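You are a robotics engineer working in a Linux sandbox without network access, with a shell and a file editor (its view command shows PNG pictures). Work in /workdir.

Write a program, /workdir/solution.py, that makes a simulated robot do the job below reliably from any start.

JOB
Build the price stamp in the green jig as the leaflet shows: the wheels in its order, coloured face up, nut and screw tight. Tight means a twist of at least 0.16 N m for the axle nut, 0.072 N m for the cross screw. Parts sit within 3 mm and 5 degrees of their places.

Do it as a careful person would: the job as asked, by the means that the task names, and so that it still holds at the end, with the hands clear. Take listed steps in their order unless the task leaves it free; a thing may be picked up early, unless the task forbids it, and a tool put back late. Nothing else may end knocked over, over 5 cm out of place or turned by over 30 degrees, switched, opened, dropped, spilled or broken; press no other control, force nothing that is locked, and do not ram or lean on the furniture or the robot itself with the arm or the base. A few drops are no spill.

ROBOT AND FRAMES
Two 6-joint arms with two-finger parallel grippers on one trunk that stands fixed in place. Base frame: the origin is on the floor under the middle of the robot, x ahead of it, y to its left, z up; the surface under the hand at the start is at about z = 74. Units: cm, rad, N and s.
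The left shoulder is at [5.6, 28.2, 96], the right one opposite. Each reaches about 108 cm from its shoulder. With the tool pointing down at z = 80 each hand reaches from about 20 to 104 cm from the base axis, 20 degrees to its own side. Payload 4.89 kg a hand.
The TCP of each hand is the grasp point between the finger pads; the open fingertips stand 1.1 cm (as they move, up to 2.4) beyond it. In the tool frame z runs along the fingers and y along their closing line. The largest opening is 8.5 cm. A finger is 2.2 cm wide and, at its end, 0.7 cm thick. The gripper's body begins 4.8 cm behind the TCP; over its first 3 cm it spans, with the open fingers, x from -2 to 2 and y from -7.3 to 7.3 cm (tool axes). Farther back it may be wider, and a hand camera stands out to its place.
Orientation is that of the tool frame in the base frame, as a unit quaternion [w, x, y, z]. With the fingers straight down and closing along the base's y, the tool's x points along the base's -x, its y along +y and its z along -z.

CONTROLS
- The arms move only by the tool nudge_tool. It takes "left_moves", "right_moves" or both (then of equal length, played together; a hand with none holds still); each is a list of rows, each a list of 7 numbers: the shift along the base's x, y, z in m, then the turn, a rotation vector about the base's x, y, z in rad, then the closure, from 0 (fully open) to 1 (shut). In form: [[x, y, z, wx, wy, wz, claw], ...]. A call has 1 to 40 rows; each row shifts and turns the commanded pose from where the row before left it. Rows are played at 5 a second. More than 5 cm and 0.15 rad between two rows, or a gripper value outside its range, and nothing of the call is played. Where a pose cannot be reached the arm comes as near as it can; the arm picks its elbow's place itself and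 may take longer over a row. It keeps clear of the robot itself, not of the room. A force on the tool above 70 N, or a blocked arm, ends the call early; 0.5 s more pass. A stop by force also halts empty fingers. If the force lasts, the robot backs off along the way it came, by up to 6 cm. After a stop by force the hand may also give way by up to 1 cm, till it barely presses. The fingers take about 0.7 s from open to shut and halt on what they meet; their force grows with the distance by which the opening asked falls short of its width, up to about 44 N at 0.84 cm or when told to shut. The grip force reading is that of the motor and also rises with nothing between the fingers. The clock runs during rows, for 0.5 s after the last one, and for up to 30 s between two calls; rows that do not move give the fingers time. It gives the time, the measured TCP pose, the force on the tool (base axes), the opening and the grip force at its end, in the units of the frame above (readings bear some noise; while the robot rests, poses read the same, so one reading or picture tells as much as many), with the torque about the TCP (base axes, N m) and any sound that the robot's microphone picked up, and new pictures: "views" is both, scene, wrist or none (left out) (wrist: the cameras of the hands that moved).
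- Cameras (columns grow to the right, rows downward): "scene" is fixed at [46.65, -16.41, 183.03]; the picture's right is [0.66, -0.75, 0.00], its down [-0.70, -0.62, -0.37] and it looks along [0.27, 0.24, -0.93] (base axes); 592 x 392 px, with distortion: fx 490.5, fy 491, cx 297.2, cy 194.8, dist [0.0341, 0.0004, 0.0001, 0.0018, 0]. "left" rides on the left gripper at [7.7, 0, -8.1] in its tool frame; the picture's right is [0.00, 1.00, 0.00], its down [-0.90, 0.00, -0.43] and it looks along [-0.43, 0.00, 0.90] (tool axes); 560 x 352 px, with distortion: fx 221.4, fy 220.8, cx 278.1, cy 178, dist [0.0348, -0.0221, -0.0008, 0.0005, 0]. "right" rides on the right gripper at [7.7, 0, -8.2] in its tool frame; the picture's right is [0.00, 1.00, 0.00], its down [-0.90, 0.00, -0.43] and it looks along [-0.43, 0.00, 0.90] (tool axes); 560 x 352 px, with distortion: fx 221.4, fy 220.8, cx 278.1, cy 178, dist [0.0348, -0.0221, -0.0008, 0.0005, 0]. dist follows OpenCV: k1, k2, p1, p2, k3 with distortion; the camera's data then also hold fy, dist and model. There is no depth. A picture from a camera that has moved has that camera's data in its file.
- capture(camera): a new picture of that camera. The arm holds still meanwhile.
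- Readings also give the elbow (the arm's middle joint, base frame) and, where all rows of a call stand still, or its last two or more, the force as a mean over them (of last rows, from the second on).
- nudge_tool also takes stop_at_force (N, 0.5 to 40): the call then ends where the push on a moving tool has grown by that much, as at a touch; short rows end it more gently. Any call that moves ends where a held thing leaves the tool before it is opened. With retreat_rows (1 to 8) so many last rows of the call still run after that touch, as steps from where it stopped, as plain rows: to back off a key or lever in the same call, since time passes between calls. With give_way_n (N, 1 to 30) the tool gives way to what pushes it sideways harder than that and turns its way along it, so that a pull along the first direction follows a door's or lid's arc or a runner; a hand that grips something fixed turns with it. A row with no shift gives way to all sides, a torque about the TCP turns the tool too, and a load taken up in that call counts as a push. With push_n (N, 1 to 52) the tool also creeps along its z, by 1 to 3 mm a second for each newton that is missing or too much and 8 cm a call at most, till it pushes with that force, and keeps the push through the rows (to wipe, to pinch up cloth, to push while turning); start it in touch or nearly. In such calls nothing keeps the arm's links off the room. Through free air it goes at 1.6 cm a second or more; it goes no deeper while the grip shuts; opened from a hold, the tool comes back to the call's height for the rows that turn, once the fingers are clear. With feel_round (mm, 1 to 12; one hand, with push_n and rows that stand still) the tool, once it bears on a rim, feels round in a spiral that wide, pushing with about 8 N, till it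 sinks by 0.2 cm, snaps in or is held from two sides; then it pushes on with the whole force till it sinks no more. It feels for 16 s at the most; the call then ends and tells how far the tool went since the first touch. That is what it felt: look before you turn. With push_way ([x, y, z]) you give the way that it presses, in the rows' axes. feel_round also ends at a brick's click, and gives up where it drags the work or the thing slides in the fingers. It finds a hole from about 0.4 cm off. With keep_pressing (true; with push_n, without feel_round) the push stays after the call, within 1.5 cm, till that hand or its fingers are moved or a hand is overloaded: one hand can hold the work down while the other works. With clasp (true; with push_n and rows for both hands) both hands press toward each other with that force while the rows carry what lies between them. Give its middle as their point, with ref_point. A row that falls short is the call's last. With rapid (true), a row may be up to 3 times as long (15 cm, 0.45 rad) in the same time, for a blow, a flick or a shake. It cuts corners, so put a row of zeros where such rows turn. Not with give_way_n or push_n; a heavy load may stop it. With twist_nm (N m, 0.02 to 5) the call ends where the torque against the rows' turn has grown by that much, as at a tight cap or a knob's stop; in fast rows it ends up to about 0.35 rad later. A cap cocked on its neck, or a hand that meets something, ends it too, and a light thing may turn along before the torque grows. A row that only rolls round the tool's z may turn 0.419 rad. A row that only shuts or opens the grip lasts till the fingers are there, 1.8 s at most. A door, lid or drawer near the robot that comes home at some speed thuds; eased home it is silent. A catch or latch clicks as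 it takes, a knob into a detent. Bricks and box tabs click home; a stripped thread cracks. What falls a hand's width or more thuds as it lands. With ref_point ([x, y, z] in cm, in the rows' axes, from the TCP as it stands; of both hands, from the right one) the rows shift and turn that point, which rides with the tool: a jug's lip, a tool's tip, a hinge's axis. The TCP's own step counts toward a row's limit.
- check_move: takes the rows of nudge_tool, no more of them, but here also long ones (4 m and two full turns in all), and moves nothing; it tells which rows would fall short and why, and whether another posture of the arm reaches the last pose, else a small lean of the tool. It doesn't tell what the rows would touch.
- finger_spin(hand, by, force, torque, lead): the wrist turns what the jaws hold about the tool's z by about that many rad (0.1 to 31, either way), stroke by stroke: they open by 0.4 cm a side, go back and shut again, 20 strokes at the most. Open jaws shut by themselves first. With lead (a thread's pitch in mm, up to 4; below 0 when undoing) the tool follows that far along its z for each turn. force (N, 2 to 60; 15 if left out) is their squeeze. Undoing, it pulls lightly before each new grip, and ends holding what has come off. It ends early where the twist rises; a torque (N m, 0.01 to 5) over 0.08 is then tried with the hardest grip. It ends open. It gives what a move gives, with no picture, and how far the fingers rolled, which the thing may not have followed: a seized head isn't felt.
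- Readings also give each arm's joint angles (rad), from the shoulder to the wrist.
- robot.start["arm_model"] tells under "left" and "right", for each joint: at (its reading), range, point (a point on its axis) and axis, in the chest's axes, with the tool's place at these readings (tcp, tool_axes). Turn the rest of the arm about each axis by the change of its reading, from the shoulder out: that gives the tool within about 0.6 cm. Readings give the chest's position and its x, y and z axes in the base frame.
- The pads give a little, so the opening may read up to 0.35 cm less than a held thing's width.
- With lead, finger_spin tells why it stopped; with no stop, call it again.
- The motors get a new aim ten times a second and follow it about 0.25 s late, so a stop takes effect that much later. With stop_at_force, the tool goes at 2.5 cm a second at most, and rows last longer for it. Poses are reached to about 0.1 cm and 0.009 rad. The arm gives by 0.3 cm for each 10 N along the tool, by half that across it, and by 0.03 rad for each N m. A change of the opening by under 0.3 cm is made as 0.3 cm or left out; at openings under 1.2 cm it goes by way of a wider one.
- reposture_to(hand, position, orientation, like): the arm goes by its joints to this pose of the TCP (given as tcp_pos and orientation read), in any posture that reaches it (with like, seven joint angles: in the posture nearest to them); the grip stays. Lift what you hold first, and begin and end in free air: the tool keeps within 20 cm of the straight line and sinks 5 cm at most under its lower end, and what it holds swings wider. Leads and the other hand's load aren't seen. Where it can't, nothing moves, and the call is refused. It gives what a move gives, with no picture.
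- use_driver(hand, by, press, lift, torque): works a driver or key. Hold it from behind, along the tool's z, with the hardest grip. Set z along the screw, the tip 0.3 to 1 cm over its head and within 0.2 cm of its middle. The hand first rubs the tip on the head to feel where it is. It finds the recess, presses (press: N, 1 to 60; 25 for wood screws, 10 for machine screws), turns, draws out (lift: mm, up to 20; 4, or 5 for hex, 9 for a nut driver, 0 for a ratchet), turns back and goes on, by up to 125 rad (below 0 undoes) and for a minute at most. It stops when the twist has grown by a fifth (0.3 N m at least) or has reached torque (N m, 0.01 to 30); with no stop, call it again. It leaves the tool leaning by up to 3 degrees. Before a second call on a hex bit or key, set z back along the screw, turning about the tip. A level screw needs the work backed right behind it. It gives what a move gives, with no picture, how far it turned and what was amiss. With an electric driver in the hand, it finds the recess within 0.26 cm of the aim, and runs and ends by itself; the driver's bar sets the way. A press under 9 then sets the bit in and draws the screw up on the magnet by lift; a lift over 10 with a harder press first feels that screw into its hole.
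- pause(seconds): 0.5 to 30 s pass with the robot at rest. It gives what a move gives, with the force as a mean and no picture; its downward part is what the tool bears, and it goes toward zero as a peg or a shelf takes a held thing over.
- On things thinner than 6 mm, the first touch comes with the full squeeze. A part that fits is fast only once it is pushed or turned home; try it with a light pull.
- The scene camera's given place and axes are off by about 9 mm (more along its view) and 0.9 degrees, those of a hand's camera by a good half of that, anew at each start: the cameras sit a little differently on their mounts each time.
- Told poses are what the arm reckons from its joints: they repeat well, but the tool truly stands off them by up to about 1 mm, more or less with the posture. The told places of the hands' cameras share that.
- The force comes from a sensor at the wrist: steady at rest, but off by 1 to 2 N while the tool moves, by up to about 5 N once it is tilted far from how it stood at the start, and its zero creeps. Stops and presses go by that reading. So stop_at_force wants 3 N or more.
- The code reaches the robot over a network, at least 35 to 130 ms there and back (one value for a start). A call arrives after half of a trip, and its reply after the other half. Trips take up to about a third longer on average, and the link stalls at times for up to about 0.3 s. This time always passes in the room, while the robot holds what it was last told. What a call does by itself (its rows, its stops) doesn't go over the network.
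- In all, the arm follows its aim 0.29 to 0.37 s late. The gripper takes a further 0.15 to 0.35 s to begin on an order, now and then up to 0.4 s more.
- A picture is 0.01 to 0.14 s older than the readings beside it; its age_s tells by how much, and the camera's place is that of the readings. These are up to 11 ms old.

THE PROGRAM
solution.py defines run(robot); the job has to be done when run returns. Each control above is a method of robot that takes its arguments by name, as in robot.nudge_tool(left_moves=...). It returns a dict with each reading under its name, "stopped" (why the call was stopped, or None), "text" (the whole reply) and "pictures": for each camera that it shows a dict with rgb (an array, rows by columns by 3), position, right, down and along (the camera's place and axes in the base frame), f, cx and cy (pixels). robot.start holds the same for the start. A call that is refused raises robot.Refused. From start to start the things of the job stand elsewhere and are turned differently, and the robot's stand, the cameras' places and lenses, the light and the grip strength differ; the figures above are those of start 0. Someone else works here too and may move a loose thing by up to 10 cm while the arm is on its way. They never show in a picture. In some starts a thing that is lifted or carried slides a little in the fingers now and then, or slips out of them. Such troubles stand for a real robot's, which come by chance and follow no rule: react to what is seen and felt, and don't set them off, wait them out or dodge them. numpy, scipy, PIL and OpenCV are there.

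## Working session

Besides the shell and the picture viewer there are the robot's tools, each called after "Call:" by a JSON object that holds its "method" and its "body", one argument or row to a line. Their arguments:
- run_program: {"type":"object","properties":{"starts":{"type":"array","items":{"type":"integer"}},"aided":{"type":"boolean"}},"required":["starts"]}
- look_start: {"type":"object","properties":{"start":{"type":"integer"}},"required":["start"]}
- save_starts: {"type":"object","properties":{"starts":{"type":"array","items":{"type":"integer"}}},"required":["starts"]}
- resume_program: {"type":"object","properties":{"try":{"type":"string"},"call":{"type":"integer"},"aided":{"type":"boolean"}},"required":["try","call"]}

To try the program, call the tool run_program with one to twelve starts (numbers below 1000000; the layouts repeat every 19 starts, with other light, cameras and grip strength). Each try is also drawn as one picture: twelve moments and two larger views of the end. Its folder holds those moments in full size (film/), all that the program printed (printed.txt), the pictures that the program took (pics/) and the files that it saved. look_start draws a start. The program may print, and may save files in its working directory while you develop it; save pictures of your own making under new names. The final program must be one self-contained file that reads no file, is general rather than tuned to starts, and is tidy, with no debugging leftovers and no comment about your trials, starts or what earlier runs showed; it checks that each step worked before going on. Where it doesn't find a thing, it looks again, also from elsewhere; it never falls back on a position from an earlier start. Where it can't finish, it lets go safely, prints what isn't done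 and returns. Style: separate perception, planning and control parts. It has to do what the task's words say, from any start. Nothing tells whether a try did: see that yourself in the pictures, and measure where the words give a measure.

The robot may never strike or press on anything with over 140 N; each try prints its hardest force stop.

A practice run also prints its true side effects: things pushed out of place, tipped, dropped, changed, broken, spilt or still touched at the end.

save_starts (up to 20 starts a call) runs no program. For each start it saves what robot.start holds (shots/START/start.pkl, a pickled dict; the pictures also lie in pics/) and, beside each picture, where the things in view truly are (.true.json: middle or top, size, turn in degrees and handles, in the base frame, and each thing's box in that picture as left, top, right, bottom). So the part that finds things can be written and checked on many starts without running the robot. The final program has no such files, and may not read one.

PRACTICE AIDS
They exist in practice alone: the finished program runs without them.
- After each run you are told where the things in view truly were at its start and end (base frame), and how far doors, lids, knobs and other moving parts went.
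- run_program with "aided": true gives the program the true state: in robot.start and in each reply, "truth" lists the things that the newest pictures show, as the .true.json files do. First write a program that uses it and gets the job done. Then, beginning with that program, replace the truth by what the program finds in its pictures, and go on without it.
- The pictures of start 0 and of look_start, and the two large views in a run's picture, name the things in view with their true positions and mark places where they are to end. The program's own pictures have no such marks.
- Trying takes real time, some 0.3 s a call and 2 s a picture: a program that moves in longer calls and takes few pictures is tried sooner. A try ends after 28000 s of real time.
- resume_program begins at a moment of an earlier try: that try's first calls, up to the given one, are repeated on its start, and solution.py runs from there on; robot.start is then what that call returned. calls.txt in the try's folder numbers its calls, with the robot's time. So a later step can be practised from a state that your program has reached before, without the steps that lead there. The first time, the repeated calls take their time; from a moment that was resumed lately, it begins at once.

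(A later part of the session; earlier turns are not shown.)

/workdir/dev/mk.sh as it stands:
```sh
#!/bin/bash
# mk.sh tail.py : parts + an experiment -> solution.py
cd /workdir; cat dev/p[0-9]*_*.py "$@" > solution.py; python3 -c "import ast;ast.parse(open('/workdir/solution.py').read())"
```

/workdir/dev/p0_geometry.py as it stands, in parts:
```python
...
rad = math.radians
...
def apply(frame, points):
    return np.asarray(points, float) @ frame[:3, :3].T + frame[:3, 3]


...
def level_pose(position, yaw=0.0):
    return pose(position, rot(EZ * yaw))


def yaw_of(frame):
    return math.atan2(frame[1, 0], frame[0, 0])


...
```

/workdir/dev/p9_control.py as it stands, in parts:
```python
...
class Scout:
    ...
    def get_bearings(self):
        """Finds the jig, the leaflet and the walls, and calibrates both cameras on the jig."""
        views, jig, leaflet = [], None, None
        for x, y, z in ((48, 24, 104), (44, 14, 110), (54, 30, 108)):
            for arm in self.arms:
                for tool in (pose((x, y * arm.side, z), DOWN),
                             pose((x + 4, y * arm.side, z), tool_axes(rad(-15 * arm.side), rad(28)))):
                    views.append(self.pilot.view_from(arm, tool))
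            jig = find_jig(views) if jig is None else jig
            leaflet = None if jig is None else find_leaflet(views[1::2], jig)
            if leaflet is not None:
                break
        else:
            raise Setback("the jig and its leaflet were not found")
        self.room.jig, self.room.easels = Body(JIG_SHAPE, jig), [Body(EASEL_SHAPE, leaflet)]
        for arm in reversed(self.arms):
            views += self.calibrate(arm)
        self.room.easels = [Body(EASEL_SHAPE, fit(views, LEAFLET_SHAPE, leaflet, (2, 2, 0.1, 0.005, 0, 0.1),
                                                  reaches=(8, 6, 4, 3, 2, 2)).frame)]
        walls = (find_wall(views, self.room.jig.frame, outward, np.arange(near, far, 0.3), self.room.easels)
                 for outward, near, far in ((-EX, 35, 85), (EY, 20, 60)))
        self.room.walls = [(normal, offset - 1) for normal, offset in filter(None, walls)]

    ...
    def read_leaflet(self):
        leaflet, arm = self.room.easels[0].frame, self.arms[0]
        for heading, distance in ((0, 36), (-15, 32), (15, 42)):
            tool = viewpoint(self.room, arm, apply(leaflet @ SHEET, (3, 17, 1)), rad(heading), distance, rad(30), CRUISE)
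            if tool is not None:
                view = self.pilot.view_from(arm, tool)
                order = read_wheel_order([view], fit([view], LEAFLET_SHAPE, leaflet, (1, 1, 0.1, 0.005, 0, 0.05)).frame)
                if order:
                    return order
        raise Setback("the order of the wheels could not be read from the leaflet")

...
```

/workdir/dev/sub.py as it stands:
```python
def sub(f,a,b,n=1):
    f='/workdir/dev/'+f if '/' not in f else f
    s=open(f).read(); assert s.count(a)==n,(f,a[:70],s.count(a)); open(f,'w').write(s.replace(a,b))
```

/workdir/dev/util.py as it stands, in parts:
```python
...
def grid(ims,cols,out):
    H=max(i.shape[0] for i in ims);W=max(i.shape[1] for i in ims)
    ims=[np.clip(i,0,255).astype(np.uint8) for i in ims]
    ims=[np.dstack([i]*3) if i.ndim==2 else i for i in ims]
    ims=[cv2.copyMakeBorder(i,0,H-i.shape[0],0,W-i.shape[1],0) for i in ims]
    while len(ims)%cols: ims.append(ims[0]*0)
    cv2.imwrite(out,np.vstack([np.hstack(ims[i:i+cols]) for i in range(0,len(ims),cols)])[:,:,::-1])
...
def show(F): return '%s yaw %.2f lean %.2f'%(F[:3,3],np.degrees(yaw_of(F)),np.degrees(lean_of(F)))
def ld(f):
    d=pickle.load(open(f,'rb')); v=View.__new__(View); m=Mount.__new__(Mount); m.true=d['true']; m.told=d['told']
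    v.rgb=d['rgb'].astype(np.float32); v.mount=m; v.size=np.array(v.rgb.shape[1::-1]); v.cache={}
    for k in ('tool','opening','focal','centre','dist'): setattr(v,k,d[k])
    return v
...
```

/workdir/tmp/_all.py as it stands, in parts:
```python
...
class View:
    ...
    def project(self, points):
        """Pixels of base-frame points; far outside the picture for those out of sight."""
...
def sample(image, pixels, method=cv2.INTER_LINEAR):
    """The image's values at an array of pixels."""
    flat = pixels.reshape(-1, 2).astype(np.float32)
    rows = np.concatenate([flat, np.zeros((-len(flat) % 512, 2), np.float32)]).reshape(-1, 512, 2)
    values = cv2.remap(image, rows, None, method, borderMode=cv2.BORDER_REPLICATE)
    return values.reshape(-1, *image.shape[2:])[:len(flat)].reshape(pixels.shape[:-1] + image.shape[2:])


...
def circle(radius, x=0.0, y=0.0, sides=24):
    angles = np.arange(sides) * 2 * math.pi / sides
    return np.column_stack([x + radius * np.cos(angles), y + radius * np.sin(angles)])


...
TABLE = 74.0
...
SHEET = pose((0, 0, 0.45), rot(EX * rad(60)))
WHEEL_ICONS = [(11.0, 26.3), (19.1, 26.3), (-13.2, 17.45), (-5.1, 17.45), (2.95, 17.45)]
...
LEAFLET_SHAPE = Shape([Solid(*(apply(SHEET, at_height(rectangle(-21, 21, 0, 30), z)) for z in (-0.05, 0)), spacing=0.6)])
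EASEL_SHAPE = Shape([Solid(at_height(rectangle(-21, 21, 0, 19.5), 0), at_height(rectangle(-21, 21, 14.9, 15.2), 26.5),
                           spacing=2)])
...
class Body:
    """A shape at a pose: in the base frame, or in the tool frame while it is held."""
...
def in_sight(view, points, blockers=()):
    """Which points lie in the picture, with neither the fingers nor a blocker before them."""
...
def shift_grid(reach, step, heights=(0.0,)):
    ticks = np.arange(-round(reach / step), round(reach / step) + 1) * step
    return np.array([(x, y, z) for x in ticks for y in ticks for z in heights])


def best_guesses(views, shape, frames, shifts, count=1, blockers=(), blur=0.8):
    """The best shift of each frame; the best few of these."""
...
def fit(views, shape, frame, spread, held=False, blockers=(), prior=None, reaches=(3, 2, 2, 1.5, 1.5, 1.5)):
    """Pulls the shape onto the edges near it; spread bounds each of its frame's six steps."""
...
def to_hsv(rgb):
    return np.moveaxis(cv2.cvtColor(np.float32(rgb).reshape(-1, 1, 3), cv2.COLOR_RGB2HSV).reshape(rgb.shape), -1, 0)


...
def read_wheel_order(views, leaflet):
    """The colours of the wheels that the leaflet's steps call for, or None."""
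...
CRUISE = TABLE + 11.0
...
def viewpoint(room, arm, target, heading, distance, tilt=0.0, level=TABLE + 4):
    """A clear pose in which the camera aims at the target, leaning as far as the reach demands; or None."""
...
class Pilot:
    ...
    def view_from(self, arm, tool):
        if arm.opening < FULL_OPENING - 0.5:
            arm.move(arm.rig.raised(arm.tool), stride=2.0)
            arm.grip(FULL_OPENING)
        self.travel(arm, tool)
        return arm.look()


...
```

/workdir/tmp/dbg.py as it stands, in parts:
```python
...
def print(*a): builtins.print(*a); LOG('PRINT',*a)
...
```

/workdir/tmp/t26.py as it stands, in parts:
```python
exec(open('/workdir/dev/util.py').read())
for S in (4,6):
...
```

```bash
cd /workdir && cat runs/016_start0/log.txt; ls runs/016_start0 | tr '\n' ' '; cat dev/p5_finding.py; cat dev/util.py
```

```text
    68 #43 jig [79.82  8.51 74.  ] y-90.1 l0.0 0.86 easel [92.83  9.97 74.05] y-88.2 l0.2 walls [np.float64(62.7), np.float64(113.8)]
    82 #49 PRINT Stopped: the order of the wheels could not be read from the leaflet. Not done: the whole stamp.
calls.txt film film.png log.txt pics printed.txt solution.py w0003.pkl w0005.pkl w0008.pkl w0010.pkl w0012.pkl w0014.pkl w0016.pkl w0018.pkl w0020.pkl w0022.pkl w0024.pkl w0026.pkl w0029.pkl w0031.pkl w0033.pkl w0035.pkl w0037.pkl w0039.pkl w0041.pkl w0043.pkl w0045.pkl w0047.pkl w0049.pkl # ======================================================================================
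# Perception: finding things
# ======================================================================================

# hue, its tolerance (degrees), and the least saturation
WHEEL_TINTS = ("red", "blue", "yellow")
TINTS = {"red": (3, 16, 0.35), "blue": (223, 25, 0.3), "yellow": (47, 10, 0.45), "brass": (42, 8, 0.5),
         "maroon": (3, 20, 0.25), "green": (148, 25, 0.28)}


def to_hsv(rgb):
    return np.moveaxis(cv2.cvtColor(np.float32(rgb).reshape(-1, 1, 3), cv2.COLOR_RGB2HSV).reshape(rgb.shape), -1, 0)


def hue_miss(hue, tint):
    return np.abs((hue - TINTS[tint][0] + 180) % 360 - 180)


def tinted(rgb, tint):
    """How well pixels match a tint, from 0 to 1."""
    _, width, least = TINTS[tint]
    hue, saturation, value = to_hsv(rgb)
    return (np.clip(2.5 - 2 * hue_miss(hue, tint) / width, 0, 1)
            * np.clip(0.5 + 8 * (saturation * value / (value + 6) - least), 0, 1))


def clear_pixels(view, blockers=()):
    """1 where the picture shows neither the hand nor a blocker, else 0."""
    pixels = np.stack(np.meshgrid(*(np.arange(1.5, size, 4) for size in view.size)), -1)
    far = (view.eye + 200 * view.rays(pixels)).reshape(-1, 3)
    hidden = [body.hides(view.eye, far, 0.15) for body in (Body(hand_shape(round(view.opening, 1)), view.tool), *blockers)]
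    clear = cv2.erode(np.float32(~np.any(hidden, 0)).reshape(pixels.shape[:2]), np.ones((2, 2)))
    clear = cv2.resize(clear, tuple(view.size), interpolation=cv2.INTER_NEAREST)
    clear[[0, -1]] = clear[:, [0, -1]] = 0
    return clear


class Plan:
    """A view laid flat on a level plane: rows run along the base's y, columns along its x."""

    def __init__(self, view, height, pitch=0.2, blockers=()):
        reach = 1.5 * (view.eye[2] - height)
        xs, ys = (np.arange(-reach, reach, pitch) + middle for middle in view.eye[:2])
        self.points = np.stack(np.broadcast_arrays(xs, ys[:, None], height), -1)
        pixels = view.project(self.points)
        valid = sample(clear_pixels(view, blockers), pixels) > 0.99
        used = (ndimage.find_objects(np.uint8(valid)) or [np.s_[:9, :9]])[0]
        self.points, self.valid, self.pitch = self.points[used], valid[used], pitch
        self.rgb = sample(view.rgb, pixels[used])

    def cells(self, reach, yaw=0.0):
        """The x and y of a filter's cells, in axes turned by the yaw."""
        ticks = np.arange(-math.ceil(reach / self.pitch), math.ceil(reach / self.pitch) + 1) * self.pitch
        x, y = np.meshgrid(ticks, ticks)
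        return x * math.cos(yaw) + y * math.sin(yaw), y * math.cos(yaw) - x * math.sin(yaw)

    def sightings(self, scores, yaws, least, apart=1.5):
        """The peaks of one score map for each yaw, as (score, pose)."""
        best, index = np.max(scores, 0), np.argmax(scores, 0)
        window = np.ones((2 * round(apart / self.pitch) + 1,) * 2)
        peaks = np.nonzero((best >= cv2.dilate(best, window)) & (best > least) & self.valid)
        return [(float(best[cell]), level_pose(self.points[cell], yaws[index[cell]])) for cell in zip(*peaks)]

    def outlines(self, shape, height, least, yaws):
        """Where edges run like those of the shape's level face at that height."""
        level = (abs(shape.points[:, 2] - height) < 0.01) & (abs(shape.tangents[:, 2]) < 0.01)
        field = edge_field(self.rgb, 0.8, 2.0) * cv2.erode(np.float32(self.valid), np.ones((5, 5)))[..., None]
        reach, scores = math.ceil(abs(shape.points[level, :2]).max() * 1.1 / self.pitch), []
        for yaw in yaws:
            points, tangents = (vectors[level] @ rot(EZ * yaw).T for vectors in (shape.points, shape.tangents))
            columns, rows = np.round(points[:, :2].T / self.pitch).astype(int) + reach
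            kernel = np.zeros((2 * reach + 1, 2 * reach + 1, 2))
            np.add.at(kernel, (rows, columns), doubled(tangents) / len(points))
            scores.append(sum(filtered(field[..., k], kernel[..., k]) for k in range(2)))
        return self.sightings(scores, yaws, least)

    def patches(self, match, outside, reach, least, yaws=(0.0,), border=0.8):
        """Where a patch matches and its border does not; outside(x, y) is the distance from its outline."""
        scores = []
        for yaw in yaws:
            distance = outside(*self.cells(reach + border, yaw))
            inner, outer = distance < 0, (distance > 0.25 * border) & (distance < 1.25 * border)
            scores.append(filtered(match * self.valid, inner / inner.sum() - outer / outer.sum()))
        return self.sightings(scores, yaws, least)


def filtered(image, kernel):
    return cv2.filter2D(np.float32(image), -1, np.float32(kernel), borderType=cv2.BORDER_CONSTANT)


def strongest(sightings, count, apart=2.0):
    """The poses of the best sightings that lie apart from each other."""
    frames = []
    for _, frame in sorted(sightings, key=lambda sighting: -sighting[0]):
        if len(frames) < count and all(norm((frame - other)[:2, 3]) > apart for other in frames):
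            frames.append(frame)
    return frames


def find_jig(views):
    """The jig's pose to about a centimetre, or None."""
    found = []
    for view in views:
        plan = Plan(view, TABLE + JIG_TOP, 0.4)
        seen = plan.patches(tinted(plan.rgb, "green"), lambda x, y: np.maximum(abs(x) - 9, abs(y) - 4.2), 10.5, 0.35,
                            np.radians(np.arange(0, 180, 6)), 1.6)
        for middle in strongest(seen, 2, 6):
            frames = [stepped(middle, [0, 0, -JIG_TOP, 0, 0, turn + half]) @ pose((-5, 0, 0))
                      for turn in (-0.1, -0.05, 0, 0.05, 0.1) for half in (0, math.pi)]
            for guess in best_guesses([view], JIG_SHAPE, frames, shift_grid(1.5, 0.25, (-1.2, -0.6, 0, 0.6, 1.2)), 2):
                found.append(fit([view], JIG_SHAPE, guess, (1, 1, 1, 0.02, 0.02, 0.1)))
    best = max(found, key=lambda body: body.support, default=None)
    if best and best.support > 0.5:
        return level_pose((*best.frame[:2, 3], TABLE), yaw_of(best.frame))
    return None


def find_leaflet(views, jig):
    """The leaflet that stands behind the jig, or None."""
    frames = [stepped(jig, [5, 15, 0, 0, 0, turn]) for turn in np.radians(np.arange(-15, 16, 3))]
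    shifts = np.array([(x, y, 0) for x in np.arange(-20, 20, 0.7) for y in np.arange(-7, 7, 0.7)]) @ jig[:3, :3].T
    guesses = best_guesses(views, LEAFLET_SHAPE, frames, shifts, 3, blur=2.0)
    best = max((fit(views, LEAFLET_SHAPE, guess, (2, 2, 0.3, 0.01, 0, 0.1), reaches=(5, 4, 3, 2, 2, 2))
                for guess in guesses), key=lambda body: body.support)
    return best.frame if best.support > 0.6 else None


def read_wheel_order(views, leaflet):
    """The colours of the wheels that the leaflet's steps call for, or None."""
    order = []
    for x, y in WHEEL_ICONS:
        icon, paper = (apply(leaflet @ SHEET, shift_grid(reach, reach / 4) + (x, y, 0)) for reach in (0.45, 2.0))
        colours = [sample(view.rgb, view.project(icon)).mean(0) / np.median(sample(view.rgb, view.project(paper)), 0)
                   for view in views if in_sight(view, paper).all()]
        if not colours:
            return None
        hue, saturation, _ = to_hsv(np.mean(colours, 0))
        tint = min(WHEEL_TINTS, key=lambda name: hue_miss(hue, name))
        if saturation < 0.15 or hue_miss(hue, tint) > 20:
            return None
        order.append(tint)
    return order


def find_wall(views, jig, outward, distances, blockers):
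    """The wall in a direction from the jig, as (normal, offset), by the shade at its foot; or None."""
    normal = jig[:3, :3] @ outward
    points = (jig[:3, 3] + np.multiply.outer(distances, normal)[:, None]
              + np.multiply.outer(np.arange(-55, 55, 0.5), np.cross(EZ, normal)))
    total, count = np.zeros((2, len(distances)))
    for view in views:
        pixels = view.project(points)
        shade = ndimage.uniform_filter(np.log(sample(view.rgb, pixels).mean(2) + 5), (3, 9))
        ridge = (np.roll(shade, 8, 0) + np.roll(shade, -8, 0)) / 2 - shade
        valid = ndimage.minimum_filter(sample(clear_pixels(view, blockers), pixels), (19, 9), mode="constant") > 0.99
        total += np.sum(np.clip(ridge, -0.1, 0.1) * valid, 1)
        count += np.sum(valid, 1)
    strength = total / (count + 50)
    return (normal, jig[:3, 3] @ normal + distances[strength.argmax()]) if strength.max() > 0.03 else None


import pickle,glob,sys,os,json
_src=''.join(open(f).read() for f in sorted(glob.glob('/workdir/dev/p[0-9]*_*.py')))
open('/workdir/tmp/_all.py','w').write(_src)
exec(compile(_src,'/workdir/tmp/_all.py','exec'))
np.set_printoptions(precision=3,suppress=True,linewidth=170)
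def qpose(r,h):
    q=r[h+'_orientation']; return pose(r[h+'_tcp_pos'],Rotation.from_quat([q[1],q[2],q[3],q[0]]).as_matrix())
def mounts(start):
    s=pickle.load(open(f'/workdir/shots/{start}/start.pkl','rb'))
    return {h:Mount(qpose(s,h),s['pictures'][h]) for h in ('left','right')}
def load(f,m,h=None):
    d=pickle.load(open(f,'rb')); L=d['last']
    h=h or min(('left','right'),key=lambda h:norm(np.array(L[h+'_tcp_pos'])-d['position']))
    return View(d,m,L[h+'_tcp_pos'],L[h+'_opening'])
def grid(ims,cols,out):
    H=max(i.shape[0] for i in ims);W=max(i.shape[1] for i in ims)
    ims=[np.clip(i,0,255).astype(np.uint8) for i in ims]
    ims=[np.dstack([i]*3) if i.ndim==2 else i for i in ims]
    ims=[cv2.copyMakeBorder(i,0,H-i.shape[0],0,W-i.shape[1],0) for i in ims]
    while len(ims)%cols: ims.append(ims[0]*0)
    cv2.imwrite(out,np.vstack([np.hstack(ims[i:i+cols]) for i in range(0,len(ims),cols)])[:,:,::-1])
def ortho(v,F,xr,yr,res,ticks=True):
    "plane z=0 of frame F; x to the right, y up"
    xs=np.arange(xr[0],xr[1],res); ys=np.arange(yr[1],yr[0],-res)
    X,Y=np.meshgrid(xs,ys)
    im=sample(v.rgb,v.project(apply(F,np.stack([X,Y,0*X],-1))),cv2.INTER_CUBIC)
    return im
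def overlay(v,bodies,size=440,held=False,pad=10,gain=1.0,half=None):
    uvs=[]
    for b in bodies:
        F=v.tool@b.frame if held else b.frame
        p,_=seen_outline(v,b.shape,F); uvs.append(v.project(apply(F,p)))
    uv=np.vstack(uvs)
    if len(uv)==0: uv=v.project(apply(F,b.shape.corners))
    c=(uv.min(0)+uv.max(0))/2; h=half or (uv.max(0)-uv.min(0)).max()/2+pad; k=size/2/h
    im=cv2.warpAffine(v.rgb*gain,np.array([[k,0,size/2-k*c[0]],[0,k,size/2-k*c[1]]]),(size,size),flags=cv2.INTER_CUBIC)
    im=np.clip(im,0,255).astype(np.uint8)
    for p in (uv-c)*k+size/2: cv2.circle(im,tuple(np.round(p).astype(int).tolist()),1,(255,0,255),-1)
    return np.ascontiguousarray(im[::-1,::-1])
def show(F): return '%s yaw %.2f lean %.2f'%(F[:3,3],np.degrees(yaw_of(F)),np.degrees(lean_of(F)))
def ld(f):
    d=pickle.load(open(f,'rb')); v=View.__new__(View); m=Mount.__new__(Mount); m.true=d['true']; m.told=d['told']
    v.rgb=d['rgb'].astype(np.float32); v.mount=m; v.size=np.array(v.rgb.shape[1::-1]); v.cache={}
    for k in ('tool','opening','focal','centre','dist'): setattr(v,k,d[k])
    return v
def run_views(folder,tag='',ms=None):
    s=pickle.load(open(folder+'/start.pkl','rb'))
    ms=ms or {h:Mount(qpose(s,h),s['pictures'][h]) for h in ('left','right')}
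    out=[]
    for f in sorted(glob.glob(folder+'/v[0-9]*_%s*.pkl'%tag)):
        d=pickle.load(open(f,'rb')); h=d['hand']; L=d['last']
        v=View(d,ms[h],L[h+'_tcp_pos'],L[h+'_opening']); v.hand=h; v.truth=d.get('truth') or []; v.tag=os.path.basename(f)[5:-4]; v.file=f; out.append(v)
    return out,ms,s
def folder_of(S): return glob.glob('/workdir/runs/01[45]_start%d'%S)[0]
def truth_of(S):
    seen={}
    for f in sorted(glob.glob(f'/workdir/shots/{S}/pics/*.true.json')):
        for t in json.load(open(f))['things']: seen[(t['name'],tuple(t['centre']))]=t
    return list(seen.values())
def calibrated(S):
    vs,ms,s=run_views(folder_of(S)); c=pickle.load(open('/workdir/tmp/cal.pkl','rb'))[S]
    for h in ms: ms[h].true=c[h][0]
    return vs,c['left'][1],s
```

```bash
cd /workdir && export OMP_NUM_THREADS=1 OPENBLAS_NUM_THREADS=1 && python3 - <<'E'
exec(open('/workdir/dev/sub.py').read())
sub('/workdir/dev/util.py',"    for k in ('tool','opening','focal','centre','dist'): setattr(v,k,d[k])\n","    for k in ('tool','opening','focal','centre','dist'): setattr(v,k,d[k])\n    v.brightness=float(np.median(v.rgb[:v.size[1]*2//3:4,::4])); v.load=d.get('load'); v.truth=d.get('truth')\n")
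E
cat > tmp/v.py <<'E'
# v.py RUN n n n ... : grid of the saved views -> tmp/a.png
exec(open('/workdir/dev/util.py').read())
d=glob.glob('/workdir/runs/%s*'%sys.argv[1])[0]
ims=[np.ascontiguousarray(ld(d+'/w%04d.pkl'%int(n)).rgb[::-1,::-1]) for n in sys.argv[2:]]
grid(ims,min(len(ims),2 if len(ims)<5 else 3),'/workdir/tmp/a.png')
E
python3 tmp/v.py 016 45 47 49 5
```

```text
(no output)
```

View /workdir/tmp/a.png

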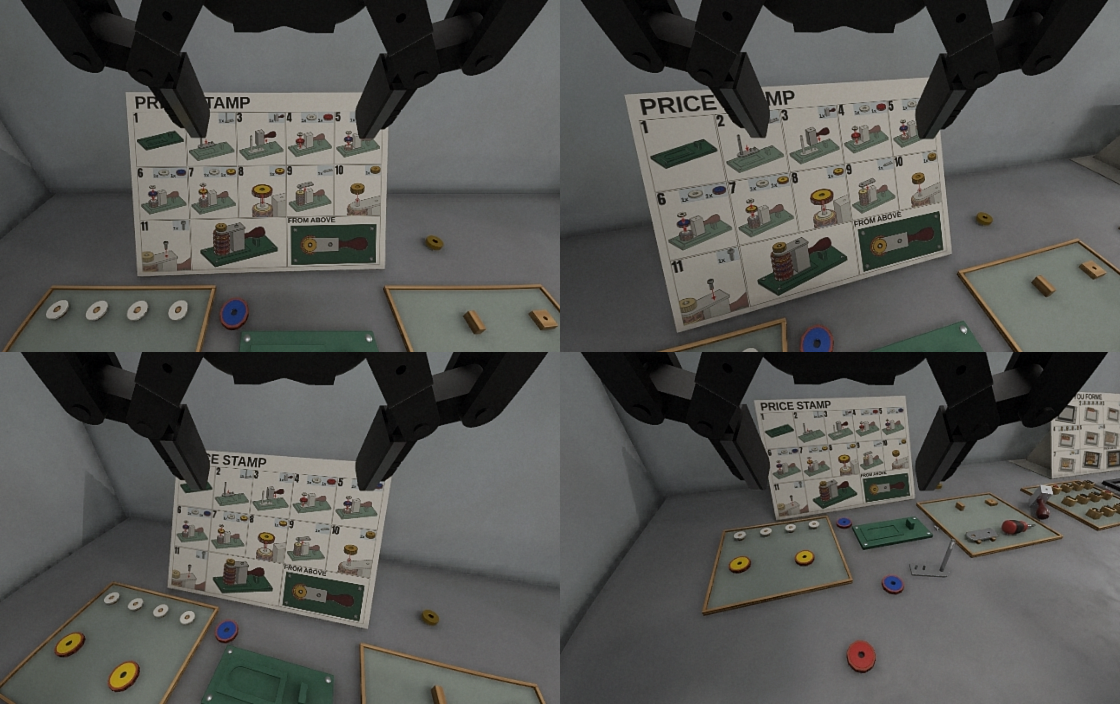

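```bash
cd /workdir && export OMP_NUM_THREADS=1 OPENBLAS_NUM_THREADS=1 && python3 - <<'E'
exec(open('/workdir/dev/sub.py').read())
sub('/workdir/dev/p9_control.py','''        leaflet, arm = self.room.easels[0].frame, self.arms[0]
        for heading, distance in ((0, 36), (-15, 32), (15, 42)):
            tool = viewpoint(self.room, arm, apply(leaflet @ SHEET, (3, 17, 1)), rad(heading), distance, rad(30), CRUISE)
            if tool is not None:
                view = self.pilot.view_from(arm, tool)
                order = read_wheel_order([view], fit([view], LEAFLET_SHAPE, leaflet, (1, 1, 0.1, 0.005, 0, 0.05)).frame)
''','''        leaflet, arm, views = self.room.easels[0].frame, self.arms[0], []
        for x, heading, distance in ((3, 0, 32), (12, -15, 28), (-6, 10, 30), (3, 0, 40)):
            tool = viewpoint(self.room, arm, apply(leaflet @ SHEET, (x, 28, 1)), rad(heading), distance, rad(48), CRUISE)
            if tool is not None:
                views.append(self.pilot.view_from(arm, tool))
                order = read_wheel_order(views, fit(views, LEAFLET_SHAPE, leaflet, (1, 1, 0.1, 0.005, 0, 0.05)).frame)
''')
E
dev/mk.sh tmp/dbg.py
```

```text
(no output)
```

Call:
{"method": "run_program", "body": {
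  "starts": [0],
  "aided": true
}}

```text
start 0: the program ran to its end; ended at 89 s after 52 calls; force stops 0; side effects: none; picture: runs/017_start0/film.png
truly, at the start (base frame, cm): axle plate middle [66.3, 1.4, 78.2], turned 71.0 degrees; handle block middle [78.2, -40.8, 76.5], turned 143.0 degrees; cover plate middle [72.3, -16.0, 75.5], turned -90.0 degrees; type wheel middle [54.4, 20.3, 74.4], turned -22.0 degrees; spacer middle [86.4, 39.2, 75.5], turned -90.0 degrees; type wheel middle [86.4, 13.9, 74.4], turned -33.0 degrees; spacer middle [86.4, 33.4, 75.5], turned -90.0 degrees; type wheel middle [64.8, 10.4, 74.4], turned -62.0 degrees; spacer middle [86.4, 27.6, 75.5], turned -90.0 degrees; type wheel middle [75.6, 25.6, 74.9], turned 166.0 degrees; spacer middle [86.4, 21.8, 75.5], turned -90.0 degrees; type wheel middle [77.1, 38.5, 74.9], turned -127.0 degrees; axle nut middle [98.8, -22.4, 74.7], turned 62.0 degrees; cross screw middle [78.6, -8.4, 74.3], turned -65.0 degrees; stubby screwdriver middle [72.3, -27.5, 76.1], turned -90.0 degrees; frame tray middle [78.8, -22.5, 75.1], turned -90.0 degrees
truly, at the end (base frame, cm): axle plate middle [66.3, 1.4, 78.2], turned 71.0 degrees; handle block middle [78.2, -40.8, 76.5], turned 143.0 degrees; cover plate middle [72.3, -16.0, 75.5], turned -90.0 degrees; type wheel middle [54.4, 20.3, 74.4], turned -22.0 degrees; spacer middle [86.4, 39.2, 75.5], turned -90.0 degrees; type wheel middle [86.4, 13.9, 74.4], turned -33.0 degrees; spacer middle [86.4, 33.4, 75.5], turned -90.0 degrees; type wheel middle [64.8, 10.4, 74.4], turned -62.0 degrees; spacer middle [86.4, 27.6, 75.5], turned -90.0 degrees; type wheel middle [75.6, 25.6, 74.9], turned 166.0 degrees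; spacer middle [86.4, 21.8, 75.5], turned -90.0 degrees; type wheel middle [77.1, 38.5, 74.9], turned -127.0 degrees; axle nut middle [98.8, -22.4, 74.7], turned 62.0 degrees; cross screw middle [78.6, -8.4, 74.3], turned -65.0 degrees; stubby screwdriver middle [72.3, -27.5, 76.1], turned -90.0 degrees
Stopped: the order of the wheels could not be read from the leaflet. Not done: the whole stamp.
```

```bash
cd /workdir && export OMP_NUM_THREADS=1 OPENBLAS_NUM_THREADS=1 && cat > tmp/t30.py <<'E'
exec(open('/workdir/dev/util.py').read())
d=glob.glob('/workdir/runs/017*')[0]
fs=sorted(glob.glob(d+'/w*.pkl'))[-4:]; print(fs)
vs=[ld(f) for f in fs]
L=level_pose((92.83,9.97,74.05),rad(-88.2))
b=fit(vs,LEAFLET_SHAPE,L,(1,1,0.1,0.005,0,0.05)); print(show(b.frame),b.support)
ims=[]
for v in vs:
    im=np.clip(v.rgb,0,255).astype(np.uint8).copy()
    for x,y in WHEEL_ICONS:
        p=v.project(apply(b.frame@SHEET,[(x,y,0)]))[0]; cv2.circle(im,(int(p[0]),int(p[1])),5,(255,0,255),1)
        icon, paper = (apply(b.frame @ SHEET, shift_grid(reach, reach / 4) + (x, y, 0)) for reach in (0.45, 2.0))
        print(in_sight(v,paper).all(), np.array(to_hsv(sample(v.rgb, v.project(icon)).mean(0) / np.median(sample(v.rgb, v.project(paper)), 0))),end=' | ')
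    print()
    ims.append(im[::-1,::-1])
grid(ims,2,'tmp/a.png')
E
python3 tmp/t30.py
```

```text
['/workdir/runs/017_start0/w0045.pkl', '/workdir/runs/017_start0/w0047.pkl', '/workdir/runs/017_start0/w0049.pkl', '/workdir/runs/017_start0/w0051.pkl']
[92.856 10.091 74.047] yaw -88.33 lean 0.11 1.0
True [358.673   0.342   0.638] | True [230.057   0.263   0.587] | True [233.133   0.278   0.55 ] | True [44.013  0.493  0.746] | True [43.915  0.475  0.707] | 
True [358.816   0.355   0.64 ] | True [230.592   0.276   0.586] | False [232.74    0.301   0.557] | True [43.701  0.506  0.736] | True [43.128  0.513  0.741] | 
True [357.71    0.344   0.654] | True [231.977   0.269   0.602] | True [233.847   0.282   0.546] | True [43.819  0.473  0.722] | True [43.017  0.475  0.719] | 
True [358.912   0.32    0.627] | True [231.838   0.249   0.581] | True [233.043   0.265   0.523] | True [42.525  0.454  0.736] | True [43.154  0.446  0.701] | 
```

View /workdir/tmp/a.png

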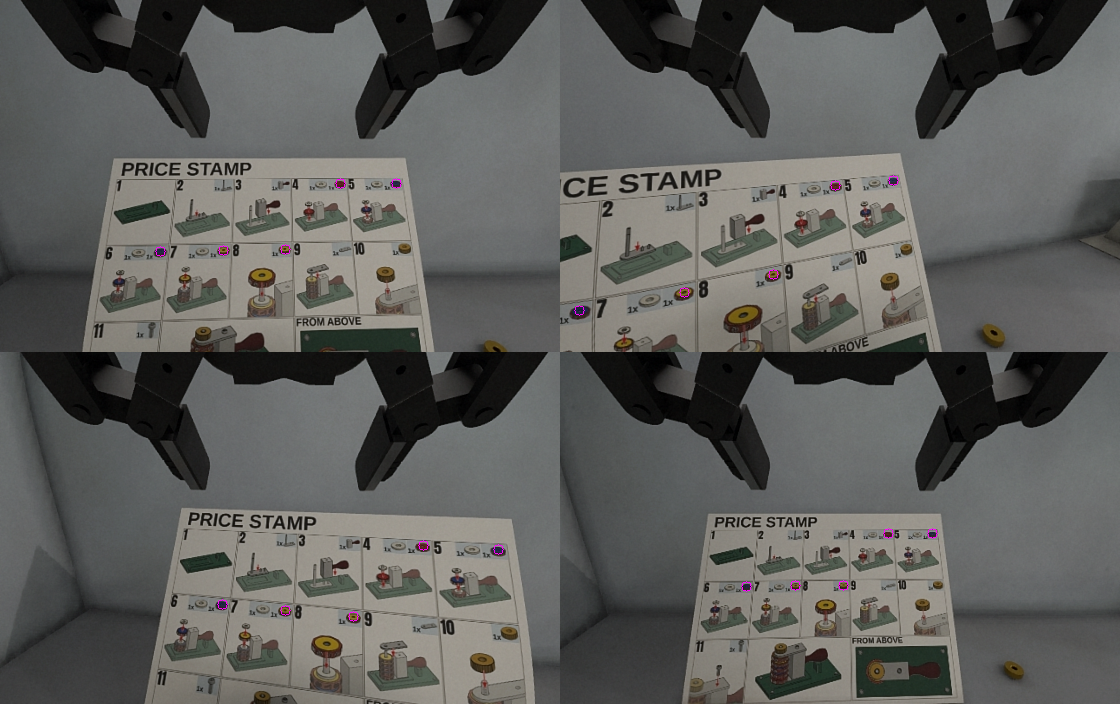

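```bash
cd /workdir && export OMP_NUM_THREADS=1 OPENBLAS_NUM_THREADS=1 && cat >> tmp/t30.py <<'E'
print(read_wheel_order(vs,b.frame), read_wheel_order(vs[:1],fit(vs[:1],LEAFLET_SHAPE,L,(1,1,0.1,0.005,0,0.05)).frame))
E
python3 tmp/t30.py | tail -1; cat runs/017*/log.txt; grep -n "def read_leaflet" -A14 solution.py
```

```text
['red', 'blue', 'blue', 'yellow', 'yellow'] ['red', 'blue', 'blue', 'yellow', 'yellow']
    69 #43 jig [79.81  8.51 74.  ] y-90.2 l0.0 0.85 easel [93.77 10.8  73.42] y-90.3 l0.1 walls [np.float64(63.2), np.float64(114.4)]
    86 #51 PRINT Stopped: the order of the wheels could not be read from the leaflet. Not done: the whole stamp.
1499:    def read_leaflet(self):
1500-        leaflet, arm, views = self.room.easels[0].frame, self.arms[0], []
1501-        for x, heading, distance in ((3, 0, 32), (12, -15, 28), (-6, 10, 30), (3, 0, 40)):
1502-            tool = viewpoint(self.room, arm, apply(leaflet @ SHEET, (x, 28, 1)), rad(heading), distance, rad(48), CRUISE)
1503-            if tool is not None:
1504-                views.append(self.pilot.view_from(arm, tool))
1505-                order = read_wheel_order(views, fit(views, LEAFLET_SHAPE, leaflet, (1, 1, 0.1, 0.005, 0, 0.05)).frame)
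1506-                if order:
1507-                    return order
1508-        raise Setback("the order of the wheels could not be read from the leaflet")
1509-
1510-    def survey(self, height=98.0, shift=(0.0, 0.0)):
1511-        middle = apply(self.room.jig.frame, (5, 0, 0))[:2] + shift
1512-        self.survey_views, self.taken = [], []
1513-        for arm in sorted(self.arms, key=lambda arm: arm not in self.pilot.busy):
```

```bash
cd /workdir && export OMP_NUM_THREADS=1 OPENBLAS_NUM_THREADS=1 && python3 - <<'E'
exec(open('/workdir/dev/sub.py').read())
sub('/workdir/dev/p5_finding.py','''    return best.frame if best.support > 0.6 else None


def read_wheel''','''    return level_pose((*best.frame[:2, 3], TABLE), yaw_of(best.frame)) if best.support > 0.6 else None


def refit_leaflet(views, leaflet):
    guess = best_guesses(views, LEAFLET_SHAPE, [leaflet], shift_grid(2.5, 0.25), blur=1.5)[0]
    return fit(views, LEAFLET_SHAPE, guess, (1, 1, 0.03, 0.002, 0, 0.1), reaches=(6, 4, 3, 2, 2, 2)).frame


def read_wheel''')
sub('/workdir/dev/p9_control.py','''Body(EASEL_SHAPE, fit(views, LEAFLET_SHAPE, leaflet, (2, 2, 0.1, 0.005, 0, 0.1),
                                                  reaches=(8, 6, 4, 3, 2, 2)).frame)]''','''Body(EASEL_SHAPE, refit_leaflet(views, leaflet))]''')
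sub('/workdir/dev/p9_control.py','''fit(views, LEAFLET_SHAPE, leaflet, (1, 1, 0.1, 0.005, 0, 0.05)).frame)''','''refit_leaflet(views, leaflet))''')
sub('/workdir/dev/p9_control.py','''(x, 28, 1)''','''(x, 25, 1)''')
E
cat > tmp/t30.py <<'E'
exec(open('/workdir/dev/util.py').read())
d=glob.glob('/workdir/runs/017*')[0]
fs=sorted(glob.glob(d+'/w*.pkl'))
vs=[ld(f) for f in fs]
L=level_pose((93.77,10.8,74.0),rad(-90.3))
for sel in (vs[4:-4],vs[-4:-3]): 
    F=refit_leaflet(sel,L); print(show(F))
print(read_wheel_order(sel,F))
E
python3 tmp/t30.py; dev/mk.sh tmp/dbg.py
```

```text
[93.246 10.489 74.094] yaw -89.23 lean 0.02
[92.875 10.184 74.057] yaw -88.58 lean 0.17
['red', 'blue', 'blue', 'yellow', 'yellow']
```

Call:
{"method": "run_program", "body": {
  "starts": [0],
  "aided": true
}}

```text
start 0: the program ran to its end; ended at 513 s after 271 calls; force stops 0; side effects: none; picture: runs/018_start0/film.png
truly, at the start (base frame, cm): axle plate middle [66.3, 1.4, 78.2], turned 71.0 degrees; handle block middle [78.2, -40.8, 76.5], turned 143.0 degrees; cover plate middle [72.3, -16.0, 75.5], turned -90.0 degrees; type wheel middle [54.4, 20.3, 74.4], turned -22.0 degrees; spacer middle [86.4, 39.2, 75.5], turned -90.0 degrees; type wheel middle [86.4, 13.9, 74.4], turned -33.0 degrees; spacer middle [86.4, 33.4, 75.5], turned -90.0 degrees; type wheel middle [64.8, 10.4, 74.4], turned -62.0 degrees; spacer middle [86.4, 27.6, 75.5], turned -90.0 degrees; type wheel middle [75.6, 25.6, 74.9], turned 166.0 degrees; spacer middle [86.4, 21.8, 75.5], turned -90.0 degrees; type wheel middle [77.1, 38.5, 74.9], turned -127.0 degrees; axle nut middle [98.8, -22.4, 74.7], turned 62.0 degrees; cross screw middle [78.6, -8.4, 74.3], turned -65.0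 degrees; stubby screwdriver middle [72.3, -27.5, 76.1], turned -90.0 degrees; frame tray middle [78.8, -22.5, 75.1], turned -90.0 degrees
truly, at the end (base frame, cm): axle plate middle [79.8, 6.1, 79.4], turned -91.0 degrees; handle block middle [78.2, -40.8, 76.5], turned 143.0 degrees; cover plate middle [72.3, -16.0, 75.5], turned -90.0 degrees; type wheel middle [54.4, 20.3, 74.4], turned -22.0 degrees; spacer middle [86.4, 39.2, 75.5], turned -90.0 degrees; type wheel middle [86.4, 13.9, 74.4], turned -33.0 degrees; spacer middle [86.4, 33.4, 75.5], turned -90.0 degrees; type wheel middle [64.8, 10.4, 74.4], turned -62.0 degrees; spacer middle [86.4, 27.6, 75.5], turned -90.0 degrees; type wheel middle [75.6, 25.6, 74.9], turned 166.0 degrees; spacer middle [86.4, 21.8, 75.5], turned -90.0 degrees; type wheel middle [77.1, 38.5, 74.9], turned -127.0 degrees; axle nut middle [98.8, -22.4, 74.7], turned 62.0 degrees; cross screw middle [78.6, -8.4, 74.3], turned -65.0 degrees; stubby screwdriver middle [72.3, -27.5, 76.1], turned -90.0 degrees
axle plate: it does not sit in its place; trying again
Stopped: no axle plate was found. Not done: axle plate, handle block, red wheel, spacer, blue wheel, spacer, blue wheel, spacer, yellow wheel, spacer, yellow wheel, cover plate, axle nut, cross screw, squaring the handle.
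```

```bash
cd /workdir && cut -c1-260 runs/018*/log.txt | head -50
```

```text
    68 #43 jig [79.81  8.51 74.  ] y-90.1 l0.0 0.86 easel [92.85  9.94 74.04] y-88.3 l0.3 walls [np.float64(63.1), np.float64(113.5)]
    78 #45 order ['red', 'blue', 'blue', 'yellow', 'yellow']
   112 #70 survey () [47, 49, 51, 53, 55, 57, 60, 62, 64, 66, 68, 70]
   112 #70  leads axle plate 12 [([66.0, 1.0], 0.95), ([72.0, -16.0], 0.56), ([66.0, 2.0], 0.5), ([72.0, -16.0], 0.47)] 7s
   124 #74  seen axle plate [65.55 -0.79 74.  ] y70.8 l0.0 s0.92 [72, 74] | true axle plate [66.3, 1.4, 78.2] y71.0 l0
   124 #74  leads handle block 12 [([78.0, -41.0], 0.85), ([72.0, -21.0], 0.28), ([72.0, -24.0], 0.13), ([79.0, -41.0], 0.06)] 11s
   143 #78  seen handle block [ 81.34 -43.2   74.45] y142.4 l17.7 s0.86 [76, 78] | true handle block [78.2, -40.8, 76.5] y143.0 l18
   143 #78 STEP axle plate 
   151 #82  seen axle plate [65.56 -0.82 74.  ] y70.8 l0.0 s0.88 [80, 82] | true axle plate [66.3, 1.4, 78.2] y71.0 l0
   151 #82  grasp left [65.56 -0.82 82.22] h71 t0 w 0.8 direct leeway 6.02 115 0.5s
   167 #91   again [-0.02  0.01 -0.01] s0.92
   172 #92     lower free [65.54 -0.92 82.18] over last -0.04 op 3.0
   172 #92   at [65.54 -0.92 82.18] h70 t0
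   174 #93   took left 0.8 gf 44.1
   186 #97   held 97 [-0.03  0.04  0.  ] [-0.03 -0.12 -0.2 ] s0.91
   186 #97   goal [79.76  8.62 83.15] h-91 t1 seat [79.81  8.51 74.97] y-90.1 l0.0
   190 #99     lower touch [79.82  8.64 83.24] over last 0.09 op 0.8
   204 #107   check [79.83  8.23 75.02] y-90.7 l2.4 off [0.28 0.02 0.05] s0.84 [105, 107] | true axle plate [79.8, 6.1, 79.4] y-91.0 l2
   204 #107 PRINT axle plate: it does not sit in its place; trying again
   211 #111  seen axle plate [66.18 -0.44 74.  ] y77.4 l0.0 s0.06 [109, 111] | true type wheel [64.8, 10.4, 74.4] y-62.0 l0
   211 #111  leads axle plate 1 [([73.0, -17.0], 0.47), ([73.0, -17.0], 0.41), ([74.0, -25.0], 0.41), ([74.0, -27.0], 0.34)] 1s
   211 #111  leads axle plate 12 [([72.0, -16.0], 0.56), ([72.0, -16.0], 0.47), ([86.0, -59.0], 0.42), ([86.0, -58.0], 0.37)] 11s
   232 #116  seen axle plate [ 72.26 -13.72  75.26] y-89.9 l0.0 s0.52 [114, 116] | true cover plate [72.3, -16.0, 75.5] y-90.0 l0
   232 #116  leads axle plate 1 [([72.0, -16.0], 0.58), ([69.0, -15.0], 0.48), ([72.0, -16.0], 0.43), ([69.0, -15.0], 0.41)] 1s
   240 #120  seen axle plate [ 72.29 -13.74  75.19] y-90.0 l0.0 s0.54 [118, 120] | true cover plate [72.3, -16.0, 75.5] y-90.0 l0
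   246 #124  seen axle plate [ 72.53 -18.65  74.5 ] y90.0 l0.0 s0.39 [122, 124] | true cover plate [72.3, -16.0, 75.5] y-90.0 l0
   246 #124  leads axle plate 1 [([72.0, -16.0], 0.56), ([72.0, -17.0], 0.45), ([69.0, -14.0], 0.41), ([69.0, -15.0], 0.35)] 1s
   255 #128  seen axle plate [ 85.87 -61.71  73.68] y89.1 l0.0 s0.41 [126, 128] | true letter e block [85.6, -61.0, 75.7] y-86.0 l0
   255 #128  leads axle plate 1 [([79.0, -57.0], 0.41), ([87.0, -33.0], 0.38), ([79.0, -58.0], 0.31), ([76.0, -50.0], 0.21)] 1s
   262 #132  seen axle plate [ 85.51 -56.07  74.  ] y-86.4 l0.0 s0.37 [130, 132] | true heart block [85.6, -56.0, 75.7] y-90.0 l0
   262 #132  leads axle plate 1 [([79.0, -57.0], 0.41), ([88.0, -32.0], 0.39), ([87.0, -32.0], 0.24), ([83.0, -53.0], 0.18)] 1s
   297 #157 survey (93, (0, 0)) [134, 136, 138, 140, 142, 144, 147, 149, 151, 153, 155, 157]
   297 #157  leads axle plate 12 [([72.0, -16.0], 0.55), ([72.0, -16.0], 0.46), ([69.0, -14.0], 0.36), ([88.0, 26.0], 0.33)] 9s
   316 #162  seen axle plate [ 72.27 -13.72  75.2 ] y-90.0 l0.0 s0.52 [160, 162] | true cover plate [72.3, -16.0, 75.5] y-90.0 l0
   316 #162  leads axle plate 1 [([72.0, -16.0], 0.6), ([69.0, -15.0], 0.46), ([72.0, -16.0], 0.45), ([69.0, -15.0], 0.41)] 1s
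   324 #166  seen axle plate [ 72.25 -13.72  75.2 ] y-89.9 l0.0 s0.51 [164, 166] | true cover plate [72.3, -16.0, 75.5] y-90.0 l0
   331 #170  seen axle plate [ 72.52 -18.49  74.5 ] y90.0 l0.0 s0.40 [168, 170] | true cover plate [72.3, -16.0, 75.5] y-90.0 l0
   331 #170  leads axle plate 1 [([72.0, -16.0], 0.57), ([69.0, -15.0], 0.47), ([72.0, -17.0], 0.44), ([69.0, -15.0], 0.39)] 1s
   338 #174  seen axle plate [ 68.73 -10.39  74.  ] y-89.9 l0.0 s0.40 [172, 174] | true cover plate [72.3, -16.0, 75.5] y-90.0 l0
   338 #174  leads axle plate 1 [([72.0, -16.0], 0.54), ([69.0, -14.0], 0.46), ([69.0, -25.0], 0.42), ([72.0, -16.0], 0.33)] 1s
   349 #179  seen axle plate [86.6  27.58 74.5 ] y-61.5 l0.0 s0.37 [177, 179] | true spacer [86.4, 27.6, 75.5] y-90.0 l0
   349 #179  leads axle plate 1 [([80.0, 16.0], 0.36), ([88.0, 26.0], 0.34), ([81.0, 16.0], 0.3), ([86.0, 32.0], 0.26)] 1s
   384 #204 survey (99, (-7, 6)) [181, 183, 185, 187, 189, 191, 194, 196, 198, 200, 202, 204]
   384 #204  leads axle plate 12 [([72.0, -16.0], 0.48), ([72.0, -17.0], 0.44), ([69.0, -24.0], 0.38), ([69.0, -31.0], 0.37)] 8s
   398 #208  seen axle plate [ 72.29 -13.73  75.19] y-90.1 l0.0 s0.54 [206, 208] | true cover plate [72.3, -16.0, 75.5] y-90.0 l0
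   398 #208  leads axle plate 1 [([72.0, -16.0], 0.58), ([72.0, -17.0], 0.48), ([69.0, -15.0], 0.46), ([69.0, -15.0], 0.38)] 1s
   406 #212  seen axle plate [ 72.28 -13.73  75.24] y-90.0 l0.0 s0.51 [210, 212] | true cover plate [72.3, -16.0, 75.5] y-90.0 l0
   412 #216  seen axle plate [ 72.52 -18.65  74.5 ] y90.0 l0.0 s0.40 [214, 216] | true cover plate [72.3, -16.0, 75.5] y-90.0 l0
   412 #216  leads axle plate 1 [([72.0, -16.0], 0.57), ([73.0, -16.0], 0.44), ([69.0, -15.0], 0.43), ([69.0, -15.0], 0.39)] 1s
   420 #220  seen axle plate [ 69.37 -22.49  74.  ] y-89.9 l0.0 s0.30 [218, 220] | true stubby screwdriver [72.3, -27.5, 76.1] y-90.0 l0
```

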